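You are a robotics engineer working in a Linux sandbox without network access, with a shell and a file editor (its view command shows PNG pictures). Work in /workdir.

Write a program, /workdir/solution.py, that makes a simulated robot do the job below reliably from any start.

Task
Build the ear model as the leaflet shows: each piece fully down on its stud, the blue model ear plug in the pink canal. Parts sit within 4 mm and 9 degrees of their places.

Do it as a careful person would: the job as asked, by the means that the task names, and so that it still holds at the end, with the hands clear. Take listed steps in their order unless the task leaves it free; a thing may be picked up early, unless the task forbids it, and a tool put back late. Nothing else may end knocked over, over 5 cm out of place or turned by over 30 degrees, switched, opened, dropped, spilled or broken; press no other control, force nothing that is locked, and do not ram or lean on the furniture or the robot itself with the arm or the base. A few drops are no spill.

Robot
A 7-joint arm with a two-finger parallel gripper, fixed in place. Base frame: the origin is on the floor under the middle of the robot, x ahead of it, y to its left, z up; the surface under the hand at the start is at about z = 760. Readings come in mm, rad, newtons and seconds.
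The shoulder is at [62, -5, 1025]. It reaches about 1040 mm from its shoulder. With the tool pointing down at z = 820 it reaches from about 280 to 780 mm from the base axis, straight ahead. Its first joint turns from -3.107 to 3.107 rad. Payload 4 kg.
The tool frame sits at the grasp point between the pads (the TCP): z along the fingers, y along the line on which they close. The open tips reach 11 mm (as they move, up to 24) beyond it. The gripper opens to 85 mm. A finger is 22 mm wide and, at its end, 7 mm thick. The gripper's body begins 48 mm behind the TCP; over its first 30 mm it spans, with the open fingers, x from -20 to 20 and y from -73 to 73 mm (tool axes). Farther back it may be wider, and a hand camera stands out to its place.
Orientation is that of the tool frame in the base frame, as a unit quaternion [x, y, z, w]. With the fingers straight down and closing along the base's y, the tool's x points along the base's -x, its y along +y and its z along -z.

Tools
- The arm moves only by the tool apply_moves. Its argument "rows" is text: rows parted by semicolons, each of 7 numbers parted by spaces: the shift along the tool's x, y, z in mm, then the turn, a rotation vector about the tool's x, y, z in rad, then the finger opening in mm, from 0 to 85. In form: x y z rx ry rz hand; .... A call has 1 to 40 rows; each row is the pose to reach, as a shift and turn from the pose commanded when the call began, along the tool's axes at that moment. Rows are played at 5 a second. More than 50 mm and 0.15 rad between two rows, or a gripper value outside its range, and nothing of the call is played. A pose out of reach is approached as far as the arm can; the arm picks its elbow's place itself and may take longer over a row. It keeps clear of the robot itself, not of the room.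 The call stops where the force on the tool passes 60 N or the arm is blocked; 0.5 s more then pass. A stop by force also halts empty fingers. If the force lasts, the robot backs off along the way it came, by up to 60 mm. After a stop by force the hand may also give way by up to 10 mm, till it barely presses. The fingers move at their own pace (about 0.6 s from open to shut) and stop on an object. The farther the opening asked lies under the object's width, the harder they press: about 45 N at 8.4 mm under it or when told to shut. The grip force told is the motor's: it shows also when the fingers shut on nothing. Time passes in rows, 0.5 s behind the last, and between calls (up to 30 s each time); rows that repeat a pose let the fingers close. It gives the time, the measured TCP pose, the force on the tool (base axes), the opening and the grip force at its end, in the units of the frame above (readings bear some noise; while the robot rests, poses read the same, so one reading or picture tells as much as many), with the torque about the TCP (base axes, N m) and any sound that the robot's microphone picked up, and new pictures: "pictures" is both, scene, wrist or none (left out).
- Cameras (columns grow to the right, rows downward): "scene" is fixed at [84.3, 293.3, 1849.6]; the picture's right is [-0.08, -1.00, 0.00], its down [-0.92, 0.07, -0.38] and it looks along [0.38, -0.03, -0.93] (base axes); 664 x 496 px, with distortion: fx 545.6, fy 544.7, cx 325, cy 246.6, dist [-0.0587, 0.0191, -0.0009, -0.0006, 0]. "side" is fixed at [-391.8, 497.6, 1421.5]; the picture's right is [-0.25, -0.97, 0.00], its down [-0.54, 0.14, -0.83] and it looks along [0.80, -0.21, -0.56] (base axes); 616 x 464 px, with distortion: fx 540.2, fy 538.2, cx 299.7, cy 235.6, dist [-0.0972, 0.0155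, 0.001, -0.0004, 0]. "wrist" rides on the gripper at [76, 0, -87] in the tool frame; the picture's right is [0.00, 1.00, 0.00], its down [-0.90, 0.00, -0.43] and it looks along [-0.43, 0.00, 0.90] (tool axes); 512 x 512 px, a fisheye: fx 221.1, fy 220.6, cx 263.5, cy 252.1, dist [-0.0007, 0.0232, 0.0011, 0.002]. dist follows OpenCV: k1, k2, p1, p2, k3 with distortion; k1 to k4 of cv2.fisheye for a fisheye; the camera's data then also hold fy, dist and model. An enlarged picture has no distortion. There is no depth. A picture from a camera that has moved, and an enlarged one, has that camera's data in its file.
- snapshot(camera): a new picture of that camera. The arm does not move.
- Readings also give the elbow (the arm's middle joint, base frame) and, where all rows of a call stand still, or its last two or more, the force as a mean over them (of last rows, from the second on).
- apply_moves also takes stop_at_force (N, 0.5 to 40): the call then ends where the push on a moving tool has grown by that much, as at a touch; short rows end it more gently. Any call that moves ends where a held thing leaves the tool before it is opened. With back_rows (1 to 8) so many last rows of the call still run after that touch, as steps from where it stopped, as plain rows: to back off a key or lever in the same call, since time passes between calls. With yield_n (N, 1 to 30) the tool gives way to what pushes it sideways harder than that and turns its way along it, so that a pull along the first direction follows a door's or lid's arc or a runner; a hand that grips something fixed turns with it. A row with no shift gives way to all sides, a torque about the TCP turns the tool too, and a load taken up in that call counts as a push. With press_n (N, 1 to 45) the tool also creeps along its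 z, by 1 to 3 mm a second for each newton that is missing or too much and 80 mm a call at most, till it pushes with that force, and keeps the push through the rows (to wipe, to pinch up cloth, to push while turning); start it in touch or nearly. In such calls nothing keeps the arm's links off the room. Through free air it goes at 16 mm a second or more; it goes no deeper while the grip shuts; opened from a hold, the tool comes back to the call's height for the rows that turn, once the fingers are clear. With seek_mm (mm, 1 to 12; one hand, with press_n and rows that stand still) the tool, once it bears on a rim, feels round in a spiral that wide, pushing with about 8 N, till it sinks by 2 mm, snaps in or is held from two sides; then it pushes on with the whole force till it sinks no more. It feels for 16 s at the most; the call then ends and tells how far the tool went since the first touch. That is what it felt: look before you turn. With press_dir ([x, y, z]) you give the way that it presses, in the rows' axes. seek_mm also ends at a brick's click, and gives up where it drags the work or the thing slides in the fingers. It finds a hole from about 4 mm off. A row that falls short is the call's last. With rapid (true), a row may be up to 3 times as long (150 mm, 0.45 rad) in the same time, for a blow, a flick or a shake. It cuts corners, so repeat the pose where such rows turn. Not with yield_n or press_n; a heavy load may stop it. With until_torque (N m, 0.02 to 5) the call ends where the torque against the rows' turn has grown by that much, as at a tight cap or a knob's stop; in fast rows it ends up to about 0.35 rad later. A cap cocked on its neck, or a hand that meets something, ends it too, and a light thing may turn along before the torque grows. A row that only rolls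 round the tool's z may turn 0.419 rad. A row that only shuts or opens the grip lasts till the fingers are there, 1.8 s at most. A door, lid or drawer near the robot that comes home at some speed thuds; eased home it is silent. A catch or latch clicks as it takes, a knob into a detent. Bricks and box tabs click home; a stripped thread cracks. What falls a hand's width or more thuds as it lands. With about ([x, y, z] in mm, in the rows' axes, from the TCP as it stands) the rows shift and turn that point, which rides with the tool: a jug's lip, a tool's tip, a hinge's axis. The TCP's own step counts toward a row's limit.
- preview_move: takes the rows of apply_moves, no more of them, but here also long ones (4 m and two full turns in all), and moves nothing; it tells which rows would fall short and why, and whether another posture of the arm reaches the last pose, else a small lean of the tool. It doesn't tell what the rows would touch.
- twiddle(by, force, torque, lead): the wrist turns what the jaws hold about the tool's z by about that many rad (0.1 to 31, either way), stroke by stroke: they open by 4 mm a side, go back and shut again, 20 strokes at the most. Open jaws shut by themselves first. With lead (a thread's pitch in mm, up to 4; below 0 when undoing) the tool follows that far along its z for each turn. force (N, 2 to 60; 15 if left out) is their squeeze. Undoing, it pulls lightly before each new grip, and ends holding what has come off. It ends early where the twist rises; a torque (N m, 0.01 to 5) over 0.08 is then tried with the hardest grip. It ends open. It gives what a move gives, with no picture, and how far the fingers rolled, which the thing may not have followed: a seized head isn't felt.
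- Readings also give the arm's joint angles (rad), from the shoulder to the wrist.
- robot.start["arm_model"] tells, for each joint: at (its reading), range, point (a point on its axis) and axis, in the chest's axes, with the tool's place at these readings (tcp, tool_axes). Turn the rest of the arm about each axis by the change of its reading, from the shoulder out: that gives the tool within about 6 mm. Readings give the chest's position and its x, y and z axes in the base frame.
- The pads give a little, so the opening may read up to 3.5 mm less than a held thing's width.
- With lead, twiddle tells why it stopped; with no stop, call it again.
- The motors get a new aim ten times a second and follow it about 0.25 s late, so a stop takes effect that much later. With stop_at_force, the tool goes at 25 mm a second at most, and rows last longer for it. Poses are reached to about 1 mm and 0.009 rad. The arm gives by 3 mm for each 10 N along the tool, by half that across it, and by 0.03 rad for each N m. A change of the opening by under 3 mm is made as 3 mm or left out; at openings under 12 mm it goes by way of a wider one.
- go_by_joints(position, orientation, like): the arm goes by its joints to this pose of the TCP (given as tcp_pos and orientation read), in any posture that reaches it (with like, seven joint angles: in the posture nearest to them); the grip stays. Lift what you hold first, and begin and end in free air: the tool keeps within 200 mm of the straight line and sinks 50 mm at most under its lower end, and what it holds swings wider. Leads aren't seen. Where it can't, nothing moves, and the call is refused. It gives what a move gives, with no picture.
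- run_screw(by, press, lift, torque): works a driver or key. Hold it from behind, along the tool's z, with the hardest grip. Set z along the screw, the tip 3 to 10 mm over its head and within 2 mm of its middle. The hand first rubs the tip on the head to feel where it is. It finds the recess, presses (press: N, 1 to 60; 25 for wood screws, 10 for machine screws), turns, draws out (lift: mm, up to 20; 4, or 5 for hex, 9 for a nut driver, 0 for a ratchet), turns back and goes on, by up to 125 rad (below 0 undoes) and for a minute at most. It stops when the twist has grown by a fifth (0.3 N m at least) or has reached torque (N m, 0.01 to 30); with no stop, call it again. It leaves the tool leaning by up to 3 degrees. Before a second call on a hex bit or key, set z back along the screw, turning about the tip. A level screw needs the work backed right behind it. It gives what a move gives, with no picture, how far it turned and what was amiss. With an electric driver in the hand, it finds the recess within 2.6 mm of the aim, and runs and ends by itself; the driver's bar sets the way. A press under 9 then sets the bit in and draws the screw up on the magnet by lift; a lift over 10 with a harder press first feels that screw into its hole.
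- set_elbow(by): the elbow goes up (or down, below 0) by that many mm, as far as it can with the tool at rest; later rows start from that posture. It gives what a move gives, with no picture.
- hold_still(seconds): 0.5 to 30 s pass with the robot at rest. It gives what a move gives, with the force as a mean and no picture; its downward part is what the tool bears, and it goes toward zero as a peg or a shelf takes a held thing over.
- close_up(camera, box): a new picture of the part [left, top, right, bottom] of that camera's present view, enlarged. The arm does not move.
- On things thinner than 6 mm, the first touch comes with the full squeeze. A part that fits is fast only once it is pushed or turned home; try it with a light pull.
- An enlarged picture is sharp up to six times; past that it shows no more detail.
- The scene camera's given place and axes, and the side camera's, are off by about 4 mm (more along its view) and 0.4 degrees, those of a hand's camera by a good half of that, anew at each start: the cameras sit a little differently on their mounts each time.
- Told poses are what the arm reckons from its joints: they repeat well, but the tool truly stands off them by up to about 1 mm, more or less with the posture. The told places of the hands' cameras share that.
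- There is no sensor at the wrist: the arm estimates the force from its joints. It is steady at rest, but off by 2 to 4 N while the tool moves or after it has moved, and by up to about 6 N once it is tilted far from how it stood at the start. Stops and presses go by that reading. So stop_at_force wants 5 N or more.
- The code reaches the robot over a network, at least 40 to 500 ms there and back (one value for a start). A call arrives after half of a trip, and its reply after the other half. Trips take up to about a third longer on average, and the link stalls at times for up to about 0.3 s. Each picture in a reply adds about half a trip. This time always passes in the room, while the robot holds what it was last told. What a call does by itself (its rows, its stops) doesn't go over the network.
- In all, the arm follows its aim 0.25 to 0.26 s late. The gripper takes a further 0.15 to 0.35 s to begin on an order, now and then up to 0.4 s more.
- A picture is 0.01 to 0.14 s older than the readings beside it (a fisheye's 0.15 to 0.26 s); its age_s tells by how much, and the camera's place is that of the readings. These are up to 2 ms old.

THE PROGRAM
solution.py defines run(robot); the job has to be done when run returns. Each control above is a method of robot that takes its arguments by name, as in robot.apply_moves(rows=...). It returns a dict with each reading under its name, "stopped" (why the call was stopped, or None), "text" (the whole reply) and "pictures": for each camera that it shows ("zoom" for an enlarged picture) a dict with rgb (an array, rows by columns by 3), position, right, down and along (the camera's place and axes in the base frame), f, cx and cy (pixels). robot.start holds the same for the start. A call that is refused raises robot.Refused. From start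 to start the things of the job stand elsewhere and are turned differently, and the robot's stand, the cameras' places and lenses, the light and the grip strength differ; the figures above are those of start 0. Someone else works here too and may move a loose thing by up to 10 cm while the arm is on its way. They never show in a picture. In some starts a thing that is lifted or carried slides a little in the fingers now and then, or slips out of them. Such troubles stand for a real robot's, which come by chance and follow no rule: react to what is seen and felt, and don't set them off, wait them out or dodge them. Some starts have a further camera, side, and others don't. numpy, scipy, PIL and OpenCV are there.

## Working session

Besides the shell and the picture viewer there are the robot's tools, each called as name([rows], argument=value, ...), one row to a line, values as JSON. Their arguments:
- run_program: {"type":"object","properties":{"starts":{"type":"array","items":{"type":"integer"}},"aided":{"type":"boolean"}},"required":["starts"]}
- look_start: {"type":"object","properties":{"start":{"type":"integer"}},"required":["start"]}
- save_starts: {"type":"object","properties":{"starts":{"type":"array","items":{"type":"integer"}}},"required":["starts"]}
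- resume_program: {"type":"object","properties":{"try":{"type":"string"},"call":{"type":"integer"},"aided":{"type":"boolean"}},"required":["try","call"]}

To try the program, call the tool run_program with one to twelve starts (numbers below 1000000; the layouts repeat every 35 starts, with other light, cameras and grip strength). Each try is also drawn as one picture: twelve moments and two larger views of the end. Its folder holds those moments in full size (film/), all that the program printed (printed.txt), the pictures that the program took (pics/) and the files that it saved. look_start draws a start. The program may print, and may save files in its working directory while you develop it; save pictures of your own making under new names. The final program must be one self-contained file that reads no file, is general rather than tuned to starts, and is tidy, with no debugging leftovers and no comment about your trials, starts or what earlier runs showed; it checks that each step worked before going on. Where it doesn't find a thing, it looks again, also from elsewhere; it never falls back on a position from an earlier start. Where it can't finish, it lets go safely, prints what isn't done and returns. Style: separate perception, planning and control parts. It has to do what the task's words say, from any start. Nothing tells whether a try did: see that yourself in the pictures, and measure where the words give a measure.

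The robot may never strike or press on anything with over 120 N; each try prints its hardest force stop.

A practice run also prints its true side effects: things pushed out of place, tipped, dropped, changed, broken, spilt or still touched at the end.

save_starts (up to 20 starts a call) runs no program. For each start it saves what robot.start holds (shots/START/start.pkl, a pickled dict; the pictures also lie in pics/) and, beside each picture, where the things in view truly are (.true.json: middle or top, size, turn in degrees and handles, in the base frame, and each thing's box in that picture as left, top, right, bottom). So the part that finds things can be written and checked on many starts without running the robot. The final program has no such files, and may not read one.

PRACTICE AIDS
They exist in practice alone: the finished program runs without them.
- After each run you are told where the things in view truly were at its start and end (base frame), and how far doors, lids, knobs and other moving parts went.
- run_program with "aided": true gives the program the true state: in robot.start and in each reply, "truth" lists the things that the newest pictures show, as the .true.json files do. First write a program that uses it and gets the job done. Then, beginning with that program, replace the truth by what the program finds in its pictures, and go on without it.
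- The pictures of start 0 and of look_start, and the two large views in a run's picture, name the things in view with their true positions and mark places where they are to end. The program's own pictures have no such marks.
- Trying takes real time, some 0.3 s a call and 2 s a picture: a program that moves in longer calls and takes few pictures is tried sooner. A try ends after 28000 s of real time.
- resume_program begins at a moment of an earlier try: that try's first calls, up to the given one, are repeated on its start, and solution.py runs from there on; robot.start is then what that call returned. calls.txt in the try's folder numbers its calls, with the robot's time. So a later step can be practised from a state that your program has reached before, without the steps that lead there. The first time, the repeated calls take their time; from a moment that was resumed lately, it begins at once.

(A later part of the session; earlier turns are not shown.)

```bash
cd /workdir; cat dev/src/30_view.py dev/src/32_base.py
```

```text
# ======================================================================
# Perception: pictures, and fitting a model to the edges in them
# ======================================================================

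def told_pose(picture):
    """A camera's pose as its picture gives it."""
    u, _, vt = np.linalg.svd(np.column_stack([picture[k] for k in ('right', 'down', 'along')]))
    return pose(u @ vt, picture['position'])


class View:
    """A picture with its camera, and the hand as it stood when it was taken."""

    def __init__(self, picture, camera=None, tool=None, gap=None):
        self.picture = picture
        self.rgb = picture['rgb']
        self.camera = told_pose(picture) if camera is None else camera
        self.tool, self.gap = tool, gap
        self.screens = []
        self.focal = np.array([picture['f'], picture.get('fy', picture['f'])])
        self.centre = np.array([picture['cx'], picture['cy']])
        self.size = np.array(self.rgb.shape[1::-1])

    def project(self, points):
        local = (np.atleast_2d(points) - self.camera[:3, 3]) @ self.camera[:3, :3]
        model = self.picture.get('model')
        if model == 'fisheye':
            radius = np.hypot(local[:, 0], local[:, 1]) + 1e-9
            angle = np.arctan2(radius, local[:, 2])
            bent = angle * np.polyval([*self.picture['dist'][3::-1], 1], angle ** 2)
            plane = local[:, :2] * (bent / radius)[:, None]
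        else:
            plane = local[:, :2] / np.maximum(local[:, 2:], 1e-3)
            if model:
                k1, k2 = self.picture['dist'][:2]
                square = np.minimum((plane ** 2).sum(1, keepdims=True), 1.0)
                plane = plane * (1 + k1 * square + k2 * square ** 2)
        return plane * self.focal + self.centre

    def rays(self, pixels):
        """Directions of sight of an enlarged picture's pixels."""
        return unit(with_height((pixels - self.centre) / self.focal, 1.0) @ self.camera[:3, :3].T)

    def scale(self, point):
        """Pixels to the mm at this point of an enlarged picture."""
        return self.focal[0] / max((point - self.camera[:3, 3]) @ self.camera[:3, 2], 1.0)

    def contains(self, pixels, margin=2):
        return ((pixels > margin) & (pixels < self.size - 1 - margin)).all(-1)

    def hidden(self, points):
        """Which points lie behind the hand or behind a screen (a frame with boxes)."""
        hidden = np.zeros(len(points), bool)
        if self.tool is not None:
            hidden |= behind_hand(self.tool, self.gap, self.camera[:3, 3], points)
        for frame, boxes in self.screens:
            hidden |= behind_boxes(frame, boxes, self.camera[:3, 3], points)
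        return hidden

    def flatten(self, frame, half_size, cell):
        """The plane z = 0 of a frame as a top view (rows along y), and its valid cells."""
        xs, ys = (np.arange(-h, h + cell / 2, cell) for h in half_size)
        grid = np.stack(np.meshgrid(xs, ys), -1)
        points = apply(frame, with_height(grid.reshape(-1, 2)))
        pixels = self.project(points).reshape(grid.shape)
        valid = self.contains(pixels)
        if self.tool is not None:
            valid &= ~behind_hand(self.tool, self.gap, self.camera[:3, 3], points).reshape(valid.shape)
        return sample(self.rgb, pixels), valid

    @cached_property
    def colour(self):
        return log_colour(cv2.GaussianBlur(self.rgb.astype(np.float32), (0, 0), 0.9))

    @cached_property
    def colour_bins(self):
        index = (self.colour - (2.0, -1.3, -1.2)) / (0.15, 0.04, 0.05)
        index = np.clip(index, 0, np.array(COLOUR_BINS) - 1).astype(int)
        return np.ravel_multi_index(np.moveaxis(index, -1, 0), COLOUR_BINS)

    def likeness(self, inside, outside):
        """For each pixel, how much more its colour is like one region than like another."""
        shares = []
        for region in (inside, outside):
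            counts = np.bincount(self.colour_bins[region], minlength=np.prod(COLOUR_BINS))
            counts = counts.reshape(COLOUR_BINS).astype(np.float32) / max(region.sum(), 1)
            shares.append(ndimage.gaussian_filter(counts, 0.8) + 1e-6)
        return (shares[0] / (shares[0] + shares[1])).ravel()[self.colour_bins]


COLOUR_BINS = (25, 68, 64)


def log_colour(rgb):
    """Brightness, red against green and green against blue, as logarithms."""
    red, green, blue = np.moveaxis(np.log(np.asarray(rgb, np.float32) + 10), -1, 0)
    return np.stack([(red + green + blue) / 3, red - green, green - blue], -1)


@dataclass
class Matches:
    """Model points, each with the plane through a camera in which it was seen."""
    points: np.ndarray
    normals: np.ndarray
    levels: np.ndarray
    weights: np.ndarray

    @classmethod
    def seen(cls, view, points, pixels, directions, weights):
        along = directions[:, ::-1] * (-1, 1)
        normals = unit(np.cross(view.rays(pixels + along), view.rays(pixels)))
        return cls(points, normals, normals @ view.camera[:3, 3], weights)

    @classmethod
    def none(cls):
        return cls(*np.zeros((2, 0, 3)), *np.zeros((2, 0)))

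    @classmethod
    def joined(cls, parts):
        return cls(*(np.concatenate(field) for field in zip(*(vars(p).values() for p in parts))))

    def misses(self, frame):
        return (apply(frame, self.points) * self.normals).sum(1) - self.levels

    def share(self, frame, tolerance):
        """The part of the points that fit this pose; a mere handful never counts as much."""
        fits = self.weights * np.exp(-(self.misses(frame) / tolerance) ** 2)
        return fits.sum() / max(len(fits), 40)


@dataclass
class Prior:
    """An expected pose, with the spread of shifts and turns along the given axes."""
    frame: np.ndarray
    spread: tuple
    axes: np.ndarray


def solve_pose(frame, matches, tolerance, prior):
    """The pose that puts the model points into their planes; stray ones count little."""
    firmness = np.kron(np.eye(2), prior.axes.T) / np.array(prior.spread)[:, None]
    for _ in range(3):
        miss = matches.misses(frame)
        arms = matches.points @ frame[:3, :3].T
        slopes = np.hstack([matches.normals, np.cross(arms, matches.normals)])
        weights = matches.weights / (1 + (miss / tolerance) ** 2) ** 2 / tolerance ** 2 / 4
        away = np.r_[frame[:3, 3] - prior.frame[:3, 3],
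                     rotation_vector(frame @ inverse(prior.frame))]
        step = -np.linalg.solve(slopes.T @ (slopes * weights[:, None]) + firmness.T @ firmness,
                                slopes.T @ (weights * miss) + firmness.T @ firmness @ away)
        frame = pose(turn(*step[3:])[:3, :3] @ frame[:3, :3], frame[:3, 3] + step[:3])
    return frame


def profiles(image, pixels, directions, offsets):
    """Image values along short lines through the pixels, smoothed across the lines."""
    lines = pixels[:, None] + directions[:, None] * offsets[:, None]
    across = directions[:, None, ::-1] * (-1, 1)
    return sum(sample(image, lines + across * k) for k in (-1.2, 0, 1.2)) / 3


def peaks(scores, offsets):
    """Place and height of the highest score in each row, between the samples."""
    best = np.clip(scores.argmax(1), 1, len(offsets) - 2)
    left, top, right = (scores[np.arange(len(best)), best + k] for k in (-1, 0, 1))
    fraction = np.clip(0.5 * (left - right) / np.minimum(left - 2 * top + right, -1e-9), -1, 1)
    return offsets[best] + fraction * (offsets[1] - offsets[0]), top, best


def silhouette(piece, frame, view):
    """A piece's outline in a picture: its model points, their pixels, outward directions."""
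    pixels = view.project(apply(frame, piece.surface))
    cell = 1.15 * piece.spacing * view.scale(frame[:3, 3])
    corner = pixels.min(0) - 3 * cell
    cells = np.minimum(np.round((pixels - corner) / cell), 600).astype(int)
    mask = np.zeros(cells.max(0)[::-1] + 4, np.uint8)
    mask[cells[:, 1], cells[:, 0]] = 1
    border = ndimage.gaussian_filter1d(largest_contour(mask), 1.5, axis=0, mode='wrap')
    directions = outward_normals(border)
    outer = np.flatnonzero(cv2.erode(mask, np.ones((5, 5)))[cells[:, 1], cells[:, 0]] == 0)
    chosen = outer[cKDTree(pixels[outer]).query((border + 2 * directions) * cell + corner)[1]]
    return piece.surface[chosen], pixels[chosen], directions


def filled(view, outline):
    return cv2.fillPoly(np.zeros(view.size[::-1], np.uint8), [np.round(outline).astype(np.int32)], 1)


def hand_mask(view, point):
    """The pixels where the hand stands in front of things as far away as the point."""
    coarse = np.stack(np.meshgrid(*(np.arange(2, n, 4.0) for n in view.size)), -1)
    reach = np.linalg.norm(point - view.camera[:3, 3]) + 40
    eye = view.camera[:3, 3]
    hidden = behind_hand(view.tool, view.gap, eye, eye + reach * view.rays(coarse.reshape(-1, 2)))
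    hidden = hidden.reshape(coarse.shape[:2]).astype(np.uint8)
    return cv2.resize(hidden, tuple(map(int, view.size)), interpolation=cv2.INTER_NEAREST) > 0


def piece_likeness(piece, frame, view, doubt):
    """Likeness to the piece of each pixel, learnt in and round its expected outline."""
    scale = view.scale(frame[:3, 3])
    mask = filled(view, silhouette(piece, frame, view)[1])
    depth = (cv2.distanceTransform(mask, cv2.DIST_L2, 3)
             - cv2.distanceTransform(1 - mask, cv2.DIST_L2, 3)) / scale
    inside = (depth > min(doubt, 2.0)) & ~hand_mask(view, frame[:3, 3])
    return view.likeness(inside, (depth < -doubt) & (depth > -doubt - 7))


def match_edges(piece, frame, view, likeness, reach):
    """Matches a piece's outline with the colour edges within this many mm of it."""
    points, pixels, directions = silhouette(piece, frame, view)
    keep = view.contains(pixels, 4) & ~view.hidden(apply(frame, points))
    if not keep.any():
        return Matches.none()
    points, pixels, directions = points[keep], pixels[keep], directions[keep]
    scale = view.scale(frame[:3, 3])
    side = max(3, int(round(1.0 * scale / 0.7)))
    count = int(reach * scale / 0.7) + 2
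    offsets = 0.7 * np.arange(-count - side, count + side + 1)
    total = np.cumsum(profiles(likeness, pixels, directions, offsets), 1)
    drop = (2 * total[:, side:-side] - total[:, :-2 * side] - total[:, 2 * side:]) / side
    colours = profiles(view.colour, pixels, directions, offsets) * (1.0, 2.0, 2.0)
    change = np.linalg.norm(colours[:, 2:] - colours[:, :-2], axis=2)[:, side - 1:1 - side]
    offsets = offsets[side:-side]
    nearness = np.exp(-0.5 * (offsets / (reach * scale)) ** 2)
    found, _, best = peaks(change * np.maximum(drop + 0.15, 0.03) * nearness, offsets)
    rows = np.arange(len(best))
    weights = np.clip(1.5 * drop[rows, best] + 0.3, 0, 1) * np.clip(change[rows, best] / 0.05 - 0.3, 0, 1)
    return Matches.seen(view, points, pixels + directions * found[:, None], directions, weights)


def fit_edges(piece, frame, views, prior, reaches=(2.5, 1.5, 1.0, 0.8)):
    """Refines a piece's pose; also gives, per view, the share of its outline that fits."""
    for number, reach in enumerate(reaches):
        if number % 2 == 0:
            likenesses = [piece_likeness(piece, frame, view, 0.5 * reach) for view in views]
        parts = [match_edges(piece, frame, view, likeness, reach)
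                 for view, likeness in zip(views, likenesses)]
        frame = solve_pose(frame, Matches.joined(parts), 0.45 * reach, prior)
    return frame, np.array([part.share(frame, 0.55) for part in parts])


# ======================================================================
# Perception: the base plate, the work board, and the hand camera's mount
# ======================================================================

def draw_plate(half_size, cell, lines=False):
    """A top view of the empty plate on the board, laid out as View.flatten does."""
    def corners(polygon):
        return [np.round((polygon + half_size) / cell * 16).astype(np.int32)]

    image = np.empty((*np.round(np.array(half_size[::-1]) * 2 / cell + 1).astype(int), 3), np.uint8)
    image[:] = BOARD_COLOUR
    places = [(PLACE_COLOUR, outline_on_plate(piece, 0.75)) for piece in KIT if piece.seat[2, 3] == 0]
    for colour, polygon in [(PLATE_COLOUR, PLATE), *PRINT.values(), *places]:
        cv2.fillPoly(image, corners(polygon), colour, cv2.LINE_AA, 4)
    for _, polygon in places if lines else []:
        cv2.polylines(image, corners(polygon), True, LINE_COLOUR, 4, cv2.LINE_AA, 4)
    return image


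def contrasts(rgb):
    """Colours in a form that suits template matching under any light."""
    return log_colour(rgb) * np.array([1, 3, 3], np.float32)


def search_plate(view, guess, reach, turns, cell):
    """The best fit of the plate's picture within a distance of a guess: score and pose."""
    half_size = np.array([180, 96])
    template = cv2.resize(contrasts(draw_plate(half_size, 1.0)),
                          tuple(int(n) for n in 2 * half_size // cell + 1), interpolation=cv2.INTER_AREA)
    radius = cell * np.ceil((reach + 205) / cell)
    top, valid = view.flatten(guess, (radius, radius), cell)
    if not valid.any():
        return 0.0, guess
    top = contrasts(top)
    top[~valid] = top[valid].mean(0)
    top += np.random.default_rng(0).normal(0, 0.03, top.shape).astype(np.float32)
    window = cell * np.ceil(reach / cell) + half_size
    best = (0.0, guess)
    for angle in turns:
        spin = turn(z=angle)[:2, :2]
        turned = cv2.warpAffine(top, np.column_stack([spin, (radius - spin @ window) / cell]),
                                tuple(int(n) for n in 2 * window / cell + 1),
                                flags=cv2.INTER_LINEAR | cv2.WARP_INVERSE_MAP,
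                                borderMode=cv2.BORDER_REPLICATE)
        _, score, _, place = cv2.minMaxLoc(cv2.matchTemplate(turned, template, cv2.TM_CCOEFF_NORMED))
        if score > best[0]:
            best = (score, guess @ turn(z=angle) @ shift(*np.array(place) * cell + half_size - window))
    return best


def find_plate(view, guess, reach):
    """Looks for the plate at any turn: score and pose."""
    _, rough = search_plate(view, guess, reach, np.arange(0, 360, 5) * DEG, 6)
    return search_plate(view, rough, 12, np.arange(-4, 4.1, 0.5) * DEG, 2)


class PrintEdges:
    """Points on the printed lines and edges, with the look of the print across each."""
    STEP, HALF = 0.15, 9

    def __init__(self):
        rims = [resample(outline_on_plate(piece, 0.75), 2.0) for piece in KIT if piece.seat[2, 3] == 0]
        rims += [resample(PRINT[name][1], 2.0) for name in ('band', 'label', 'cavity')]
        points = np.vstack(rims)
        normals = np.vstack([outward_normals(rim) for rim in rims])
        half_size = np.array([165, 88])
        drawing = cv2.GaussianBlur(draw_plate(half_size, 0.1, lines=True), (0, 0), 2.5)
        offsets = np.arange(-self.HALF, self.HALF + 1) * self.STEP
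        across = points[:, None] + normals[:, None] * offsets[:, None]
        slopes = np.diff(contrasts(sample(drawing, (across + half_size) / 0.1)), axis=1)
        strength = np.linalg.norm(slopes, axis=(1, 2))
        keep = strength > 0.06
        self.points, self.normals = with_height(points[keep]), with_height(normals[keep])
        self.patterns = slopes[keep] / strength[keep, None, None]

    def match(self, view, plate, reach, covered=None):
        """Finds the print in a picture, within this many mm of where it is expected."""
        places = apply(plate, self.points)
        pixels = view.project(places)
        keep = view.contains(pixels, 12) & ~view.hidden(places)
        if covered is not None:
            keep[keep] = ~covered[tuple(pixels[keep].astype(int).T[::-1])]
        if not keep.any():
            return Matches.none()
        places, normals = places[keep], self.normals[keep] @ plate[:3, :3].T
        count = int(reach / self.STEP)
        offsets = np.arange(-count - self.HALF, count + self.HALF + 1) * self.STEP
        along = np.cross(normals, plate[:3, 2])
        lines = places[:, None] + normals[:, None] * offsets[:, None]
        colours = sum(sample(view.colour, view.project((lines + along[:, None] * side).reshape(-1, 3))
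                             .reshape(*lines.shape[:2], 2)) for side in (-0.5, 0, 0.5)) * (1, 3, 3) / 3
        windows = np.lib.stride_tricks.sliding_window_view(np.diff(colours, axis=1), 2 * self.HALF, 1)
        response = np.einsum('nsck,nkc->ns', windows, self.patterns[keep])
        likeness = response / np.sqrt((windows ** 2).sum((2, 3)) + 0.02 ** 2)
        found, _, best = peaks(response * np.maximum(likeness, 0) ** 2, offsets[self.HALF:-self.HALF])
        weights = np.clip(2.5 * (likeness[np.arange(len(best)), best] - 0.4), 0, 1)
        origin = view.camera[:3, 3]
        planes = unit(np.cross(places + normals * found[:, None] - origin, along))
        return Matches(self.points[keep], planes, planes @ origin, weights)


def refit_plate(edges, view, plate, covered=None):
    """Corrects the plate's place and turn from one picture; also gives the share that fits."""
    prior = Prior(plate, (3, 3, 0.3, 0.001, 0.001, 0.02), plate[:3, :3])
    for reach in (3.0, 1.2, 0.8):
        matches = edges.match(view, plate, reach, covered)
        plate = solve_pose(plate, matches, 0.35 * reach, prior)
    return plate, matches.share(plate, 0.35)


def calibrate(edges, views, plate):
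    """From views of the plate: its pose, the error in the camera's mount, the share that fits.

    The unknowns are the mount, the plate, and a small error of the arm in each view.
    """
    spread = np.array([(3, 0.005), (10, 0.003)] + [(0.4, 0.001)] * len(views)).repeat(3, axis=1)
    spread[1, 5] = 0.1
    unknown = np.zeros(spread.shape)

    def as_told(values):
        return [view.camera @ twist(error) @ inverse(twist(values[0])) @ inverse(view.camera)
                @ plate @ twist(values[1]) for view, error in zip(views, values[2:])]

    def misses(flat, parts, weights):
        found = [part.misses(frame) for part, frame in zip(parts, as_told(flat.reshape(-1, 6)))]
        return np.r_[np.concatenate(found) * weights, flat / spread.ravel()]

    for reach in (7.0, 4.0, 2.0, 1.0, 0.8):
        parts = [edges.match(view, frame, reach) for view, frame in zip(views, as_told(unknown))]
        trust = np.concatenate([part.weights for part in parts])
        for _ in range(3):
            miss = misses(unknown.ravel(), parts, 1.0)[:len(trust)]
            weights = trust / (1 + (miss / (0.4 * reach)) ** 2) / reach
            unknown = least_squares(misses, unknown.ravel(), x_scale=spread.ravel(), max_nfev=3,
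                                    args=(parts, weights)).x.reshape(-1, 6)
    shares = [part.share(frame, 0.4) for part, frame in zip(parts, as_told(unknown))]
    return plate @ twist(unknown[1]), twist(unknown[0]), np.median(shares)


def colour_cast(views, plate):
    """What the light and the camera add to a true colour, judged by the plate's print."""
    half_size = np.array([160, 84])
    printed = log_colour(draw_plate(half_size, 2.0))
    tops = [view.flatten(plate, half_size, 2.0) for view in views]
    return np.median(np.vstack([(log_colour(top) - printed)[valid] for top, valid in tops]), axis=0)


def find_board(views, plate):
    """The dark work board's pose (its top) from the brightness step round its edge."""
    level = plate @ shift(z=-PLATE_THICKNESS)
    half_size, cell = np.array([500, 330]), 2.0
    tops, valid = zip(*(view.flatten(level, half_size, cell) for view in views))
    rim = resample(BOARD, 8)
    normals = outward_normals(rim)
    steps = [(cv2.GaussianBlur(log_colour(top)[..., 0], (0, 0), 1), cv2.erode(ok.astype(np.float32), disc(4)))
             for top, ok in zip(tops, valid)]

    def scores(moves):
        spins = np.array([turn(z=move[2])[:2, :2].T for move in moves])
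        centre, side = (rim @ spins + moves[:, None, :2] + half_size) / cell, normals @ spins * 2
        total, count = 0.0, 1e-3
        for brightness, ok in steps:
            seen = sample(ok, centre)
            total += seen * np.clip(sample(brightness, centre + side) - sample(brightness, centre - side), -0.1, 0.25)
            count += seen
        return (total / count).mean(1)

    best = np.array([0.0, 30.0, 0.0])
    for span, step in (((120, 120, 14 * DEG), (8, 8, 2 * DEG)), ((8, 8, 2 * DEG), (1, 1, 0.25 * DEG))):
        moves = best + np.array(list(itertools.product(*(np.arange(-a, a + b / 2, b) for a, b in zip(span, step)))))
        best = moves[scores(moves).argmax()]
    return level @ shift(*best[:2]) @ turn(z=best[2])


def match_board(view, board, reach):
    """Matches the board's outline with the sharp steps in brightness within this many mm of it."""
    rim = resample(BOARD, 5)
    normals = outward_normals(rim)
    eye = apply(inverse(board), view.camera[:3, 3])
    points = with_height(rim, -BOARD_THICKNESS * (((eye[:2] - rim) * normals).sum(1) > 0))
    places = apply(board, points)
    pixels = view.project(places)
    keep = view.contains(pixels, 12) & ~view.hidden(places)
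    if not keep.any():
        return Matches.none()
    offsets = np.arange(-reach - 1, reach + 1.1, 0.25)
    lines = points[keep, None] + with_height(normals[keep])[:, None] * offsets[:, None]
    along = with_height(normals[keep, ::-1] * (-1, 1))[:, None]
    brightness = sum(sample(view.colour[..., 0], view.project(apply(board, lines + along * side).reshape(-1, 3))
                            .reshape(*lines.shape[:2], 2)) for side in (-2, -1, 0, 1, 2)) / 5
    found, rise, _ = peaks(brightness[:, 6:] - brightness[:, :-6], offsets[3:-3])
    seen = apply(board, points[keep] + with_height(normals[keep]) * found[:, None])
    planes = unit(np.cross(seen - view.camera[:3, 3], along[:, 0] @ board[:3, :3].T))
    return Matches(points[keep], planes, planes @ view.camera[:3, 3], np.clip(rise / 0.15 - 0.3, 0, 1) * (rise < 0.7))


def refit_board(views, board, reaches=(10, 5, 3)):
    prior = Prior(board, (reaches[0], reaches[0], 0.01, 1e-5, 1e-5, reaches[0] / 600), board[:3, :3])
    for reach in reaches:
        board = solve_pose(board, Matches.joined([match_board(view, board, reach) for view in views]), 0.4 * reach, prior)
    return board
```

```bash
cd /workdir; cat dev/src/34_pieces.py dev/src/40_reach.py
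```

```text
# ======================================================================
# Perception: the pieces
# ======================================================================

TABLE_COLOUR = (129, 114, 91)


@dataclass
class Sighting:
    """A patch of a piece's colour: its rim on a level plane, as seen from an eye."""
    rim: np.ndarray
    place: np.ndarray
    eye: np.ndarray
    score: float


class TopView:
    """A view laid flat at the height of lying pieces, in true colours."""

    def __init__(self, view, cast, bench, centre, radius, cell):
        self.view, self.radius, self.cell = view, radius, cell
        plate = bench.plate
        self.frame = shift(centre[0], centre[1], plate[2, 3] - 6)
        top, self.valid = view.flatten(self.frame, (radius, radius), cell)
        self.colours = cv2.GaussianBlur(log_colour(top), (0, 0), 0.8) - cast.astype(np.float32)
        self.known = {}
        self.printed = np.zeros_like(self.valid)
        self.on_plate = self.region(apply(plate, with_height(PLATE * 1.01)))
        if self.on_plate.any():
            self.on_plate |= self.region(apply(plate, with_height(PLATE, -PLATE_THICKNESS)))
            self.printed = self.like_print(plate) & self.on_plate
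        self.seated = [(piece, self.spots(apply(frame, piece.surface))) for piece, frame in bench.placed]
        for _, spots in self.seated:
            self.printed &= cv2.erode(spots, disc(1.5 / cell)) == 0

    def cells(self, points):
        """Where points show in this view."""
        eye = self.view.camera[:3, 3]
        places = eye + (points - eye) * ((self.frame[2, 3] - eye[2]) / (points[:, 2:] - eye[2]))
        return (places[:, :2] - self.frame[:2, 3] + self.radius) / self.cell

    def places(self, cells):
        return apply(self.frame, with_height(np.atleast_2d(cells) * self.cell - self.radius))

    def region(self, rim):
        return cv2.fillPoly(np.zeros(self.valid.shape, np.uint8), [np.round(self.cells(rim)).astype(np.int32)], 1) > 0

    def spots(self, points):
        """The cells that a thing covers, given by points all over it."""
        cells = np.round(self.cells(points)).astype(int)
        cells = cells[((cells >= 0) & (cells < len(self.valid))).all(1)]
        mask = np.zeros(self.valid.shape, np.uint8)
        mask[cells[:, 1], cells[:, 0]] = 1
        return cv2.morphologyEx(mask, cv2.MORPH_CLOSE, disc(1 / self.cell))

    def shows(self, rim):
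        """Whether all round this rim is in view."""
        cells = np.round(self.cells(np.vstack([rim + step for step in ring(np.zeros(3), 12, 4)]))).astype(int)
        return bool(((cells >= 0) & (cells < len(self.valid))).all() and self.valid[cells[:, 1], cells[:, 0]].all())

    def like_print(self, plate):
        """The cells whose hue is that of the plate's print at their place, or next to it."""
        half_size = np.array([170, 93])
        corners = self.cells(apply(plate, with_height(PLATE))).astype(np.float32)
        warp = cv2.getPerspectiveTransform((PLATE + half_size).astype(np.float32), corners)
        drawing = log_colour(cv2.warpPerspective(draw_plate(half_size, 1.0), warp, self.valid.shape))
        near = disc(2.5 / self.cell)
        excess = np.maximum(self.colours - cv2.dilate(drawing, near), cv2.erode(drawing, near) - self.colours)
        return (excess[..., 1:] < (0.07, 0.12)).all(-1)

    def unlikeness(self, piece):
        """How far each cell's colour is from the piece's, in units of its usual spread."""
        if piece in self.known:
            return self.known[piece]
        wanted = log_colour(piece.colour)
        apart = np.linalg.norm((wanted - log_colour(TABLE_COLOUR))[1:])
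        away = self.colours - wanted
        light = np.maximum(away[..., 0] / 0.45, -away[..., 0] / min(0.2 + 1.5 * apart, 0.6))
        hue = np.linalg.norm(away[..., 1:], axis=-1) / (0.035 + 0.14 * apart)
        return self.known.setdefault(piece, np.hypot(light, hue))

    def sightings(self, piece):
        """The patches that may be the piece, the best first."""
        unlikeness = np.minimum(self.unlikeness(piece), 5)
        usable = self.valid & ~self.printed
        for other, spots in self.seated:
            if spots.any():
                usable &= ~((cv2.dilate(spots, disc(2.5 / self.cell)) > 0) & (self.unlikeness(other) < unlikeness))
        found = []
        for level in (0.9, 1.3, 1.8, 2.4):
            mask = ((unlikeness < level) & usable).astype(np.uint8)
            mask = cv2.morphologyEx(mask, cv2.MORPH_CLOSE, disc(1.2 / self.cell))
            mask = cv2.morphologyEx(mask, cv2.MORPH_OPEN, disc(1.2 / self.cell))
            for contour in cv2.findContours(mask, cv2.RETR_EXTERNAL, cv2.CHAIN_APPROX_NONE)[0]:
                if 0.2 < cv2.contourArea(contour) * self.cell ** 2 / piece.area < 3.5:
                    found.append(self.judge(piece, contour, unlikeness))
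        best = []
        for sighting in sorted(found, key=lambda s: -s.score):
            if sighting.score > 0.03 and all(np.linalg.norm(sighting.place - b.place) > 20 for b in best):
                best.append(sighting)
        return best

    def judge(self, piece, contour, unlikeness):
        """Scores a patch by its size, colour, sharp rim, and the bare top round it."""
        patch = cv2.fillPoly(np.zeros(self.valid.shape, np.uint8), [contour], 1)
        beyond = cv2.distanceTransform(1 - patch, cv2.DIST_L2, 3) * self.cell
        inside, rim, round_it = patch > 0, (beyond > 1) & (beyond < 3.5), (beyond > 4) & (beyond < 16)
        moments = cv2.moments(contour)
        area = moments['m00'] * self.cell ** 2 / piece.area
        length = 2 * cv2.minEnclosingCircle(contour)[1] * self.cell / piece.length
        size = np.exp(-(np.log(area / np.clip(area, 0.9, 1.9)) / 0.45) ** 2
                      - (np.log(length / np.clip(length, 0.95, 1.3)) / 0.22) ** 2)
        typical = np.median(unlikeness[inside])
        sharp = np.clip((np.percentile(unlikeness[rim], 30) - typical) / 1.2, 0, 1) if rim.any() else 0
        bare = (np.abs(self.colours - log_colour(TABLE_COLOUR) + (0.35, 0, 0)) < (0.62, 0.15, 0.17)).all(-1)
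        lying = np.clip(2.2 * np.mean((bare | self.on_plate)[round_it]) - 0.8, 0, 1)
        whole = 1.0 if self.valid[rim].all() and not patch[[0, -1]].any() and not patch[:, [0, -1]].any() else 0.3
        return Sighting(self.places(contour[:, 0]), self.places(np.array([moments['m10'], moments['m01']]) / moments['m00'])[0],
                        self.view.camera[:3, 3], size * sharp * lying * whole * np.exp(-(typical / 1.6) ** 2))


def strays(before, now, piece):
    """Sightings of whatever has come onto the plate between two top views from one place."""
    valid = before.valid & now.valid & now.on_plate
    colours = now.colours - np.median((now.colours - before.colours)[valid], axis=0)
    excess = np.maximum(colours - cv2.dilate(before.colours, disc(1)), cv2.erode(before.colours, disc(1)) - colours)
    change = np.clip((excess / (0.08, 0.04, 0.04)).max(-1) - 0.6, 0, 1) * valid
    change = cv2.morphologyEx(change.astype(np.float32), cv2.MORPH_OPEN, disc(1))
    window = disc(piece.radius / now.cell).astype(np.float32)
    cells = np.stack(np.indices(change.shape)[::-1], -1)
    found = []
    for _ in range(3):
        _, amount, _, peak = cv2.minMaxLoc(cv2.filter2D(change, -1, window, borderType=cv2.BORDER_CONSTANT))
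        share = amount * now.cell ** 2 / piece.area
        near = np.linalg.norm(cells - peak, axis=2) * now.cell < piece.radius + 8
        if share > 0.08:
            place = now.places(np.average(cells[near], axis=0, weights=change[near]))[0]
            found.append(Sighting(ring(place, piece.radius), place, now.view.camera[:3, 3], share / (share + 0.5)))
        change[near] = 0
    return found


def bounding_planes(sightings):
    """Planes through the eyes that touch the patches all round: normals and levels."""
    ways = ring(np.zeros(3), 1.0, 24)
    normals, levels = [], []
    for sighting in sightings:
        touching = sighting.rim[(sighting.rim @ ways.T).argmax(0)]
        normals.append(unit(np.cross(touching - sighting.eye, np.cross(UP, ways))))
        levels.append(normals[-1] @ sighting.eye)
    return np.vstack(normals), np.concatenate(levels)


def even_directions(count):
    heights = 1 - (2 * np.arange(count) + 1) / count
    angles = np.arange(count) * np.pi * (3 - np.sqrt(5))
    return with_height(np.sqrt(1 - heights ** 2)[:, None] * np.column_stack([np.cos(angles), np.sin(angles)]), heights)


def rough_poses(piece, sightings, attitudes, bench, count):
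    """Distinct poses, near these attitudes, in which the piece's hull fills the sighted patches."""
    normals, levels = bounding_planes(sightings)
    yaws = np.array([turn(z=yaw) for yaw in np.arange(0, 360, 10) * DEG])
    trials = []
    for attitude in attitudes:
        turns = yaws @ attitude
        room = levels - (normals @ turns[:, :3, :3] @ piece.corners.T).max(2)
        places = room @ np.linalg.pinv(normals).T
        errors = np.abs(room - places @ normals.T).mean(1)
        dips = np.flatnonzero((errors <= np.roll(errors, 1)) & (errors <= np.roll(errors, -1)))
        trials += [shift(*places[k]) @ turns[k] for k in dips[np.argsort(errors[dips])[:4]]]
    refined = []
    for frame in trials:
        prior = Prior(frame, (10, 10, 10, 0.15, 0.15, 0.3), np.eye(3))
        for tolerance in (3.0, 2.0, 1.5):
            touching = piece.corners[(normals @ frame[:3, :3] @ piece.corners.T).argmax(1)]
            matches = Matches(touching, normals, levels, np.ones(len(levels)))
            frame = solve_pose(frame, matches, tolerance, prior)
        refined.append((np.abs(matches.misses(frame)).mean() + 0.15 * (tilt_of(frame) > 45 * DEG)
                        + 0.06 * max(0, abs(bench.hovering(piece, frame)) - 3), frame))
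    return best_distinct(refined, 0.6, count)


def best_distinct(rated, slack, count):
    """From errors with their poses: the best poses that are unlike each other."""
    rated = sorted(rated, key=lambda entry: entry[0])
    distinct = []
    for error, frame in rated:
        if len(distinct) < count and error < rated[0][0] + slack and all(
                difference(frame, other)[1] > 14 * DEG for other in distinct):
            distinct.append(frame)
    return distinct


def edge_ways(view, scale):
    """For each pixel, cosine and sine of twice the angle across its edge; short where that is faint."""
    colours = cv2.GaussianBlur(view.colour * np.float32((1, 2, 2)), (0, 0), 0.25 * scale)
    down, right = np.gradient(colours * np.float32(scale), axis=(0, 1))
    ways = np.stack([(right ** 2 - down ** 2).sum(-1), (2 * right * down).sum(-1)], -1)
    return cv2.GaussianBlur(ways / ((right ** 2 + down ** 2).sum(-1)[..., None] + 0.002), (0, 0), 0.7 * scale)


def edge_poses(piece, views, place, attitudes, bench, count):
    """Distinct poses near a place whose outlines meet the most edges, whatever the colours."""
    level, span = bench.level_under(place), np.arange(-21, 21.1, 1.5)
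    steps = with_height(np.stack(np.meshgrid(span, span), -1).reshape(-1, 2))
    rises = np.array([0, 3, 6, 10, 14, 18])
    centre = np.array([*place[:2], level + 8])
    ways = [edge_ways(view, view.scale(centre)) for view in views]
    moves = [view.project(centre + steps) - view.project(centre) for view in views]
    # In any one view, a rise looks like a level step away from the eye.
    slants = [(centre - view.camera[:3, 3])[:2] / (view.camera[2, 3] - centre[2]) for view in views]
    cells = [(steps[:, :2] + rises[:, None, None] * slant - span[0]) / (span[1] - span[0]) for slant in slants]
    rated = []
    for attitude, yaw in itertools.product(attitudes, np.arange(0, 360, 10) * DEG):
        frame = shift(*place[:2]) @ turn(z=yaw) @ lying(piece, attitude, level)
        scores = -0.003 * rises[:, None]
        for view, way, move, cell in zip(views, ways, moves, cells):
            _, pixels, directions = silhouette(piece, frame, view)
            some = slice(None, None, max(1, len(pixels) // 60))
            x, y = directions[some].T
            met = (sample(way, pixels[some] + move[:, None]) * np.column_stack([x * x - y * y, 2 * x * y])).sum(2)
            scores = scores + sample(met.mean(1).reshape(len(span), -1), cell) / len(views)
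        rise, step = np.unravel_index(scores.argmax(), scores.shape)
        rated.append((-scores.max(), shift(*steps[step, :2], rises[rise]) @ frame))
    return best_distinct(rated, 0.15, count)


def socket_evidence(piece, frame, views):
    """Above 0 if a dark socket shows where this pose turns it to a camera; below 0 if not."""
    votes = []
    for view in views:
        if unit(view.camera[:3, 3] - frame[:3, 3]) @ frame[:3, 2] < -0.25:
            mouth, lip = (apply(frame, with_height(resample(piece.socket[:, :2] * size, 1.0))) for size in (0.5, 1.55))
            if not view.hidden(mouth).any():
                dark, light = (np.median(sample(view.colour, view.project(p)[None])[0, :, 0]) for p in (mouth, lip))
                votes.append(np.clip((light - dark - 0.1) / 0.1, -1, 1))
    return np.mean(votes) if votes else 0.0


@dataclass
class Fit:
    """A pose of a piece, the share of its outline that fits, and its merit among rivals."""
    frame: np.ndarray
    share: float
    merit: float


def fit_free(piece, rough, views, bench):
    frame, shares = fit_edges(piece, rough, views, Prior(rough, (3, 3, 3, 0.1, 0.1, 0.1), np.eye(3)))
    return Fit(frame, shares.mean(), shares.mean() + 0.08 * socket_evidence(piece, frame, views)
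               + 0.04 * (tilt_of(frame) < 45 * DEG) - 0.02 * np.clip(abs(bench.hovering(piece, frame)) - 2.5, 0, 8))


def fit_upright(piece, rough, views, bench):
    """Fits a piece as standing on its base on the top under it."""
    middle, upright = apply(rough, piece.middle), turn(z=yaw_of(rough))
    frame = shift(*(middle - apply(upright, piece.middle))[:2], bench.level_under(middle)) @ upright
    frame, shares = fit_edges(piece, frame, views, Prior(frame, (3, 3, 0.4, 1e-4, 1e-4, 0.1), np.eye(3)))
    return Fit(frame, shares.mean(), shares.mean() + 0.09)


def candidate_poses(piece, views, place, sightings, bench):
    """Batches of rough poses: from the coloured patches, likely attitudes first; then from edges."""
    likely = piece.rests + [turn(*20 * DEG * way) for way in ring(np.zeros(3), 1.0, 6)]
    if len(sightings) > 1:
        yield rough_poses(piece, sightings, likely, bench, 8)
        yield rough_poses(piece, sightings, [turn_onto(down, -UP) for down in even_directions(70)], bench, 24)
    if sightings or outside(PLATE, [apply(inverse(bench.plate), place)])[0] < piece.radius:
        yield edge_poses(piece, views, place, likely, bench, 16)
        if bench.seated:
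            yield edge_poses(piece, views, place, [turn_onto(down, -UP) for down in even_directions(40)], bench, 24)


def locate(piece, views, place, sightings, bench):
    """The best fit of a loose piece to close views of a place."""
    best = Fit(np.eye(4), 0, 0)
    for batch in candidate_poses(piece, views, place, sightings, bench):
        free = sorted((fit_free(piece, rough, views, bench) for rough in batch), key=lambda fit: -fit.merit)
        upright = [fit_upright(piece, fit.frame, views, bench) for fit in free[:3] if tilt_of(fit.frame) < 20 * DEG]
        best = max([best, *free, *upright], key=lambda fit: fit.merit)
        if best.merit > (0.8 if tilt_of(best.frame) < 1 * DEG else 0.92):
            break
    gap = bench.hovering(piece, best.frame)
    if tilt_of(best.frame) > 1 * DEG and abs(gap) < 3.5:
        frame = shift(z=-gap) @ best.frame
        best.frame, _ = fit_edges(piece, frame, views, Prior(frame, (2, 2, 0.4, 0.02, 0.02, 0.05), np.eye(3)), (1.2, 0.8))
    return best


def covered_by(view, placed):
    """The pixels that these pieces, each with its pose, hide or touch."""
    mask = np.zeros(view.size[::-1], np.uint8)
    for piece, frame in placed:
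        pixels = view.project(apply(frame, piece.surface[::3]))
        pixels = np.round(pixels[view.contains(pixels, 0)]).astype(int)
        spots = np.zeros_like(mask)
        spots[pixels[:, 1], pixels[:, 0]] = 1
        if len(pixels):
            mask |= cv2.dilate(spots, disc(min(2.0 * view.scale(frame[:3, 3]), 25)))
    return mask > 0


# ======================================================================
# Planning: what the arm reaches, its routes, and where to look from
# ======================================================================

TABLE_HEIGHT = 760.0
SHOULDER = np.array([60.0, 0.0, 1025.0])
UPPER_ARM, FOREARM, HAND_LENGTH = 420.8, 314.4, 309.5
# The part of each joint's range that is used, clear of its stops and of singular postures.
JOINT_LOW = np.array([-2.5, 0.12, -1.0, 0.22, -1.9, 0.22, -2.85])
JOINT_HIGH = np.array([2.5, 2.0, 1.0, 2.5, 1.9, 1.95, 2.85])
JOINT_MARGIN = np.array([0.3, 0.2, 0.3, 0.15, 0.6, 0.25, 0.4])


def posture(tool):
    """The joint angles for a tool pose with the elbow at its highest; None if too far."""
    x, y, z = tool[:3, 3] - HAND_LENGTH * tool[:3, 2] - SHOULDER
    bend = (x * x + y * y + z * z - UPPER_ARM ** 2 - FOREARM ** 2) / (2 * UPPER_ARM * FOREARM)
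    if abs(bend) > 1:
        return None
    heading, elbow = np.arctan2(y, x), np.arccos(bend)
    lift = np.arctan2(np.hypot(x, y), z) - np.arctan2(FOREARM * np.sin(elbow), UPPER_ARM + FOREARM * bend)
    hand = (turn(z=heading) @ turn(y=lift + elbow))[:3, :3].T @ tool[:3, :3]
    return np.array([heading, lift, 0, elbow, -np.arctan2(hand[1, 2], hand[0, 2]),
                     np.arccos(np.clip(hand[2, 2], -1, 1)), wrap(np.pi - np.arctan2(hand[2, 1], -hand[2, 0]))])


def strain(*tools):
    """0 for poses that are all reached with ease, more near a limit, infinite beyond one."""
    worst = 0.0
    for joints in map(posture, tools):
        room = -1 if joints is None else np.min(
            np.minimum(joints - JOINT_LOW, JOINT_HIGH - joints) / JOINT_MARGIN)
        if room < 0:
            return np.inf
        worst = max(worst, 1 - room)
    return worst


def bearing(position):
    return np.arctan2(position[1] - SHOULDER[1], position[0] - SHOULDER[0])


def lean_of(tool):
    return np.arccos(np.clip(-tool[2, 2], -1, 1))


def hand_pose(position, roll=0.0, lean=(0.0, 0.0)):
    """A tool pose. At roll 0 the camera is on the far side; the lean is outward and leftward."""
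    return (shift(*position) @ turn(z=bearing(position)) @ turn(lean[1], -lean[0])
            @ turn(z=roll + np.pi) @ POINTING_DOWN)


def roll_and_lean(tool, last_joint):
    """The inverse of hand_pose, with the roll on the same side as the last joint's angle."""
    local = turn(z=-bearing(tool[:3, 3])) @ tool
    leaning = turn_onto(-UP, local[:3, 2])
    roll = yaw_of(inverse(leaning) @ local @ POINTING_DOWN) - np.pi
    vector = rotation_vector(leaning)
    return np.array([last_joint + wrap(roll - last_joint), -vector[1], vector[0]])


def raised(tool, body, floor):
    """The pose, lifted if need be so that the body's points (tool frame) stay above the floor."""
    return shift(z=max(0, floor - apply(tool, body)[:, 2].min())) @ tool


def route(start, last_joint, end, floor, body):
    """Poses from above the start to above the end that keep the body over the floor."""
    first, last = roll_and_lean(start, last_joint), roll_and_lean(end, posture(end)[6])
    nearest = min(400, *(np.linalg.norm(p[:2, 3] - SHOULDER[:2]) for p in (start, end)))
    distance, angle = difference(start, end)
    poses = []
    for share in np.linspace(0, 1, 2 + int(max(distance / 40, angle / 0.11, abs(last - first)[0] / 0.11))):
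        position = start[:3, 3] + share * (end[:3, 3] - start[:3, 3])
        outward = position[:2] - SHOULDER[:2]
        position[:2] = SHOULDER[:2] + unit(outward) * max(np.linalg.norm(outward), nearest)
        roll, *lean = first + share * (last - first)
        tool = raised(hand_pose(position, roll, lean), body, floor)
        while posture(tool) is None or posture(tool)[3] < 0.9 * JOINT_LOW[3]:
            tool = shift(*-2 * unit(tool[:3, 3] - HAND_LENGTH * tool[:3, 2] - SHOULDER)) @ tool
        poses.append(tool)
    return poses


def turning_point(start, end):
    """An easy place between two poses for rolling the upright hand."""
    middle = (start[:3, 3] + end[:3, 3]) / 2
    outward = middle[:2] - SHOULDER[:2]
    place = SHOULDER[:2] + unit(outward) * np.clip(np.linalg.norm(outward), 300 + 0.7 * max(middle[2] - 860, 0), 620)
    return np.array([*place, middle[2]])


def trespass(tool, gap, zone):
    """How far the hand sticks out of the zone that is known to hold nothing tall.

    Higher up it may stand out farther, as things round the zone lean away from it.
    """
    points = apply(tool, hand_corners(gap))
    allowed = np.minimum(25 + 0.6 * (points[:, 2] - TABLE_HEIGHT), 140)
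    return max(0.0, np.max((points[:, :2] @ zone[:, :2].T + zone[:, 2]).max(1) - allowed))


def zone_round(*places):
    """The half planes of the smallest convex zone round the robot and these places."""
    return ConvexHull(np.vstack([SHOULDER[:2], *(np.atleast_2d(p)[:, :2] for p in places)])).equations


def viewpoint(target, radius, camera_offset, zone, floor, now, roll=None, side_lean=0.0):
    """A tool pose that shows a disc round the target, from about this offset to it."""
    roll_now = roll_and_lean(now, 0.0)[0]
    rolls = [roll_now, *np.arange(-2.4, 2.5, 0.6)] if roll is None else [roll]
    outward = turn(z=bearing(target))[:3, 0]
    rim = ring(target, radius)
    choices = [(abs(pull) / 25 + abs(lean) / 0.25 + 0.3 * abs(roll - roll_now) + 0.2 * abs(roll), pull, lean, roll)
               for pull in (0, -30, -60, -100, 30, 60, 100, 150, 220)
               for lean in (0, -0.2, -0.4, 0.2, 0.4, 0.6) for roll in rolls]
    best, least = None, np.inf
    for cost, pull, lean, roll in sorted(choices):
        if cost > least:
            break
        tool = hand_pose(target + camera_offset - pull * outward, roll, (lean, side_lean))
        tool = raised(tool @ shift(*-CAMERA_MOUNT[:3, 3]), hand_corners(FULL_GAP), floor)
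        camera = tool @ CAMERA_MOUNT
        cost += (2 * strain(tool) + trespass(tool, FULL_GAP, zone) / 4
                 + 12 * np.mean(behind_hand(tool, FULL_GAP, camera[:3, 3], rim))
                 + 12 * np.mean(unit(apply(inverse(camera), rim))[:, 2] < np.cos(WIDEST_SIGHT - 4 * DEG)))
        if cost < least:
            best, least = tool, cost
    return best
```

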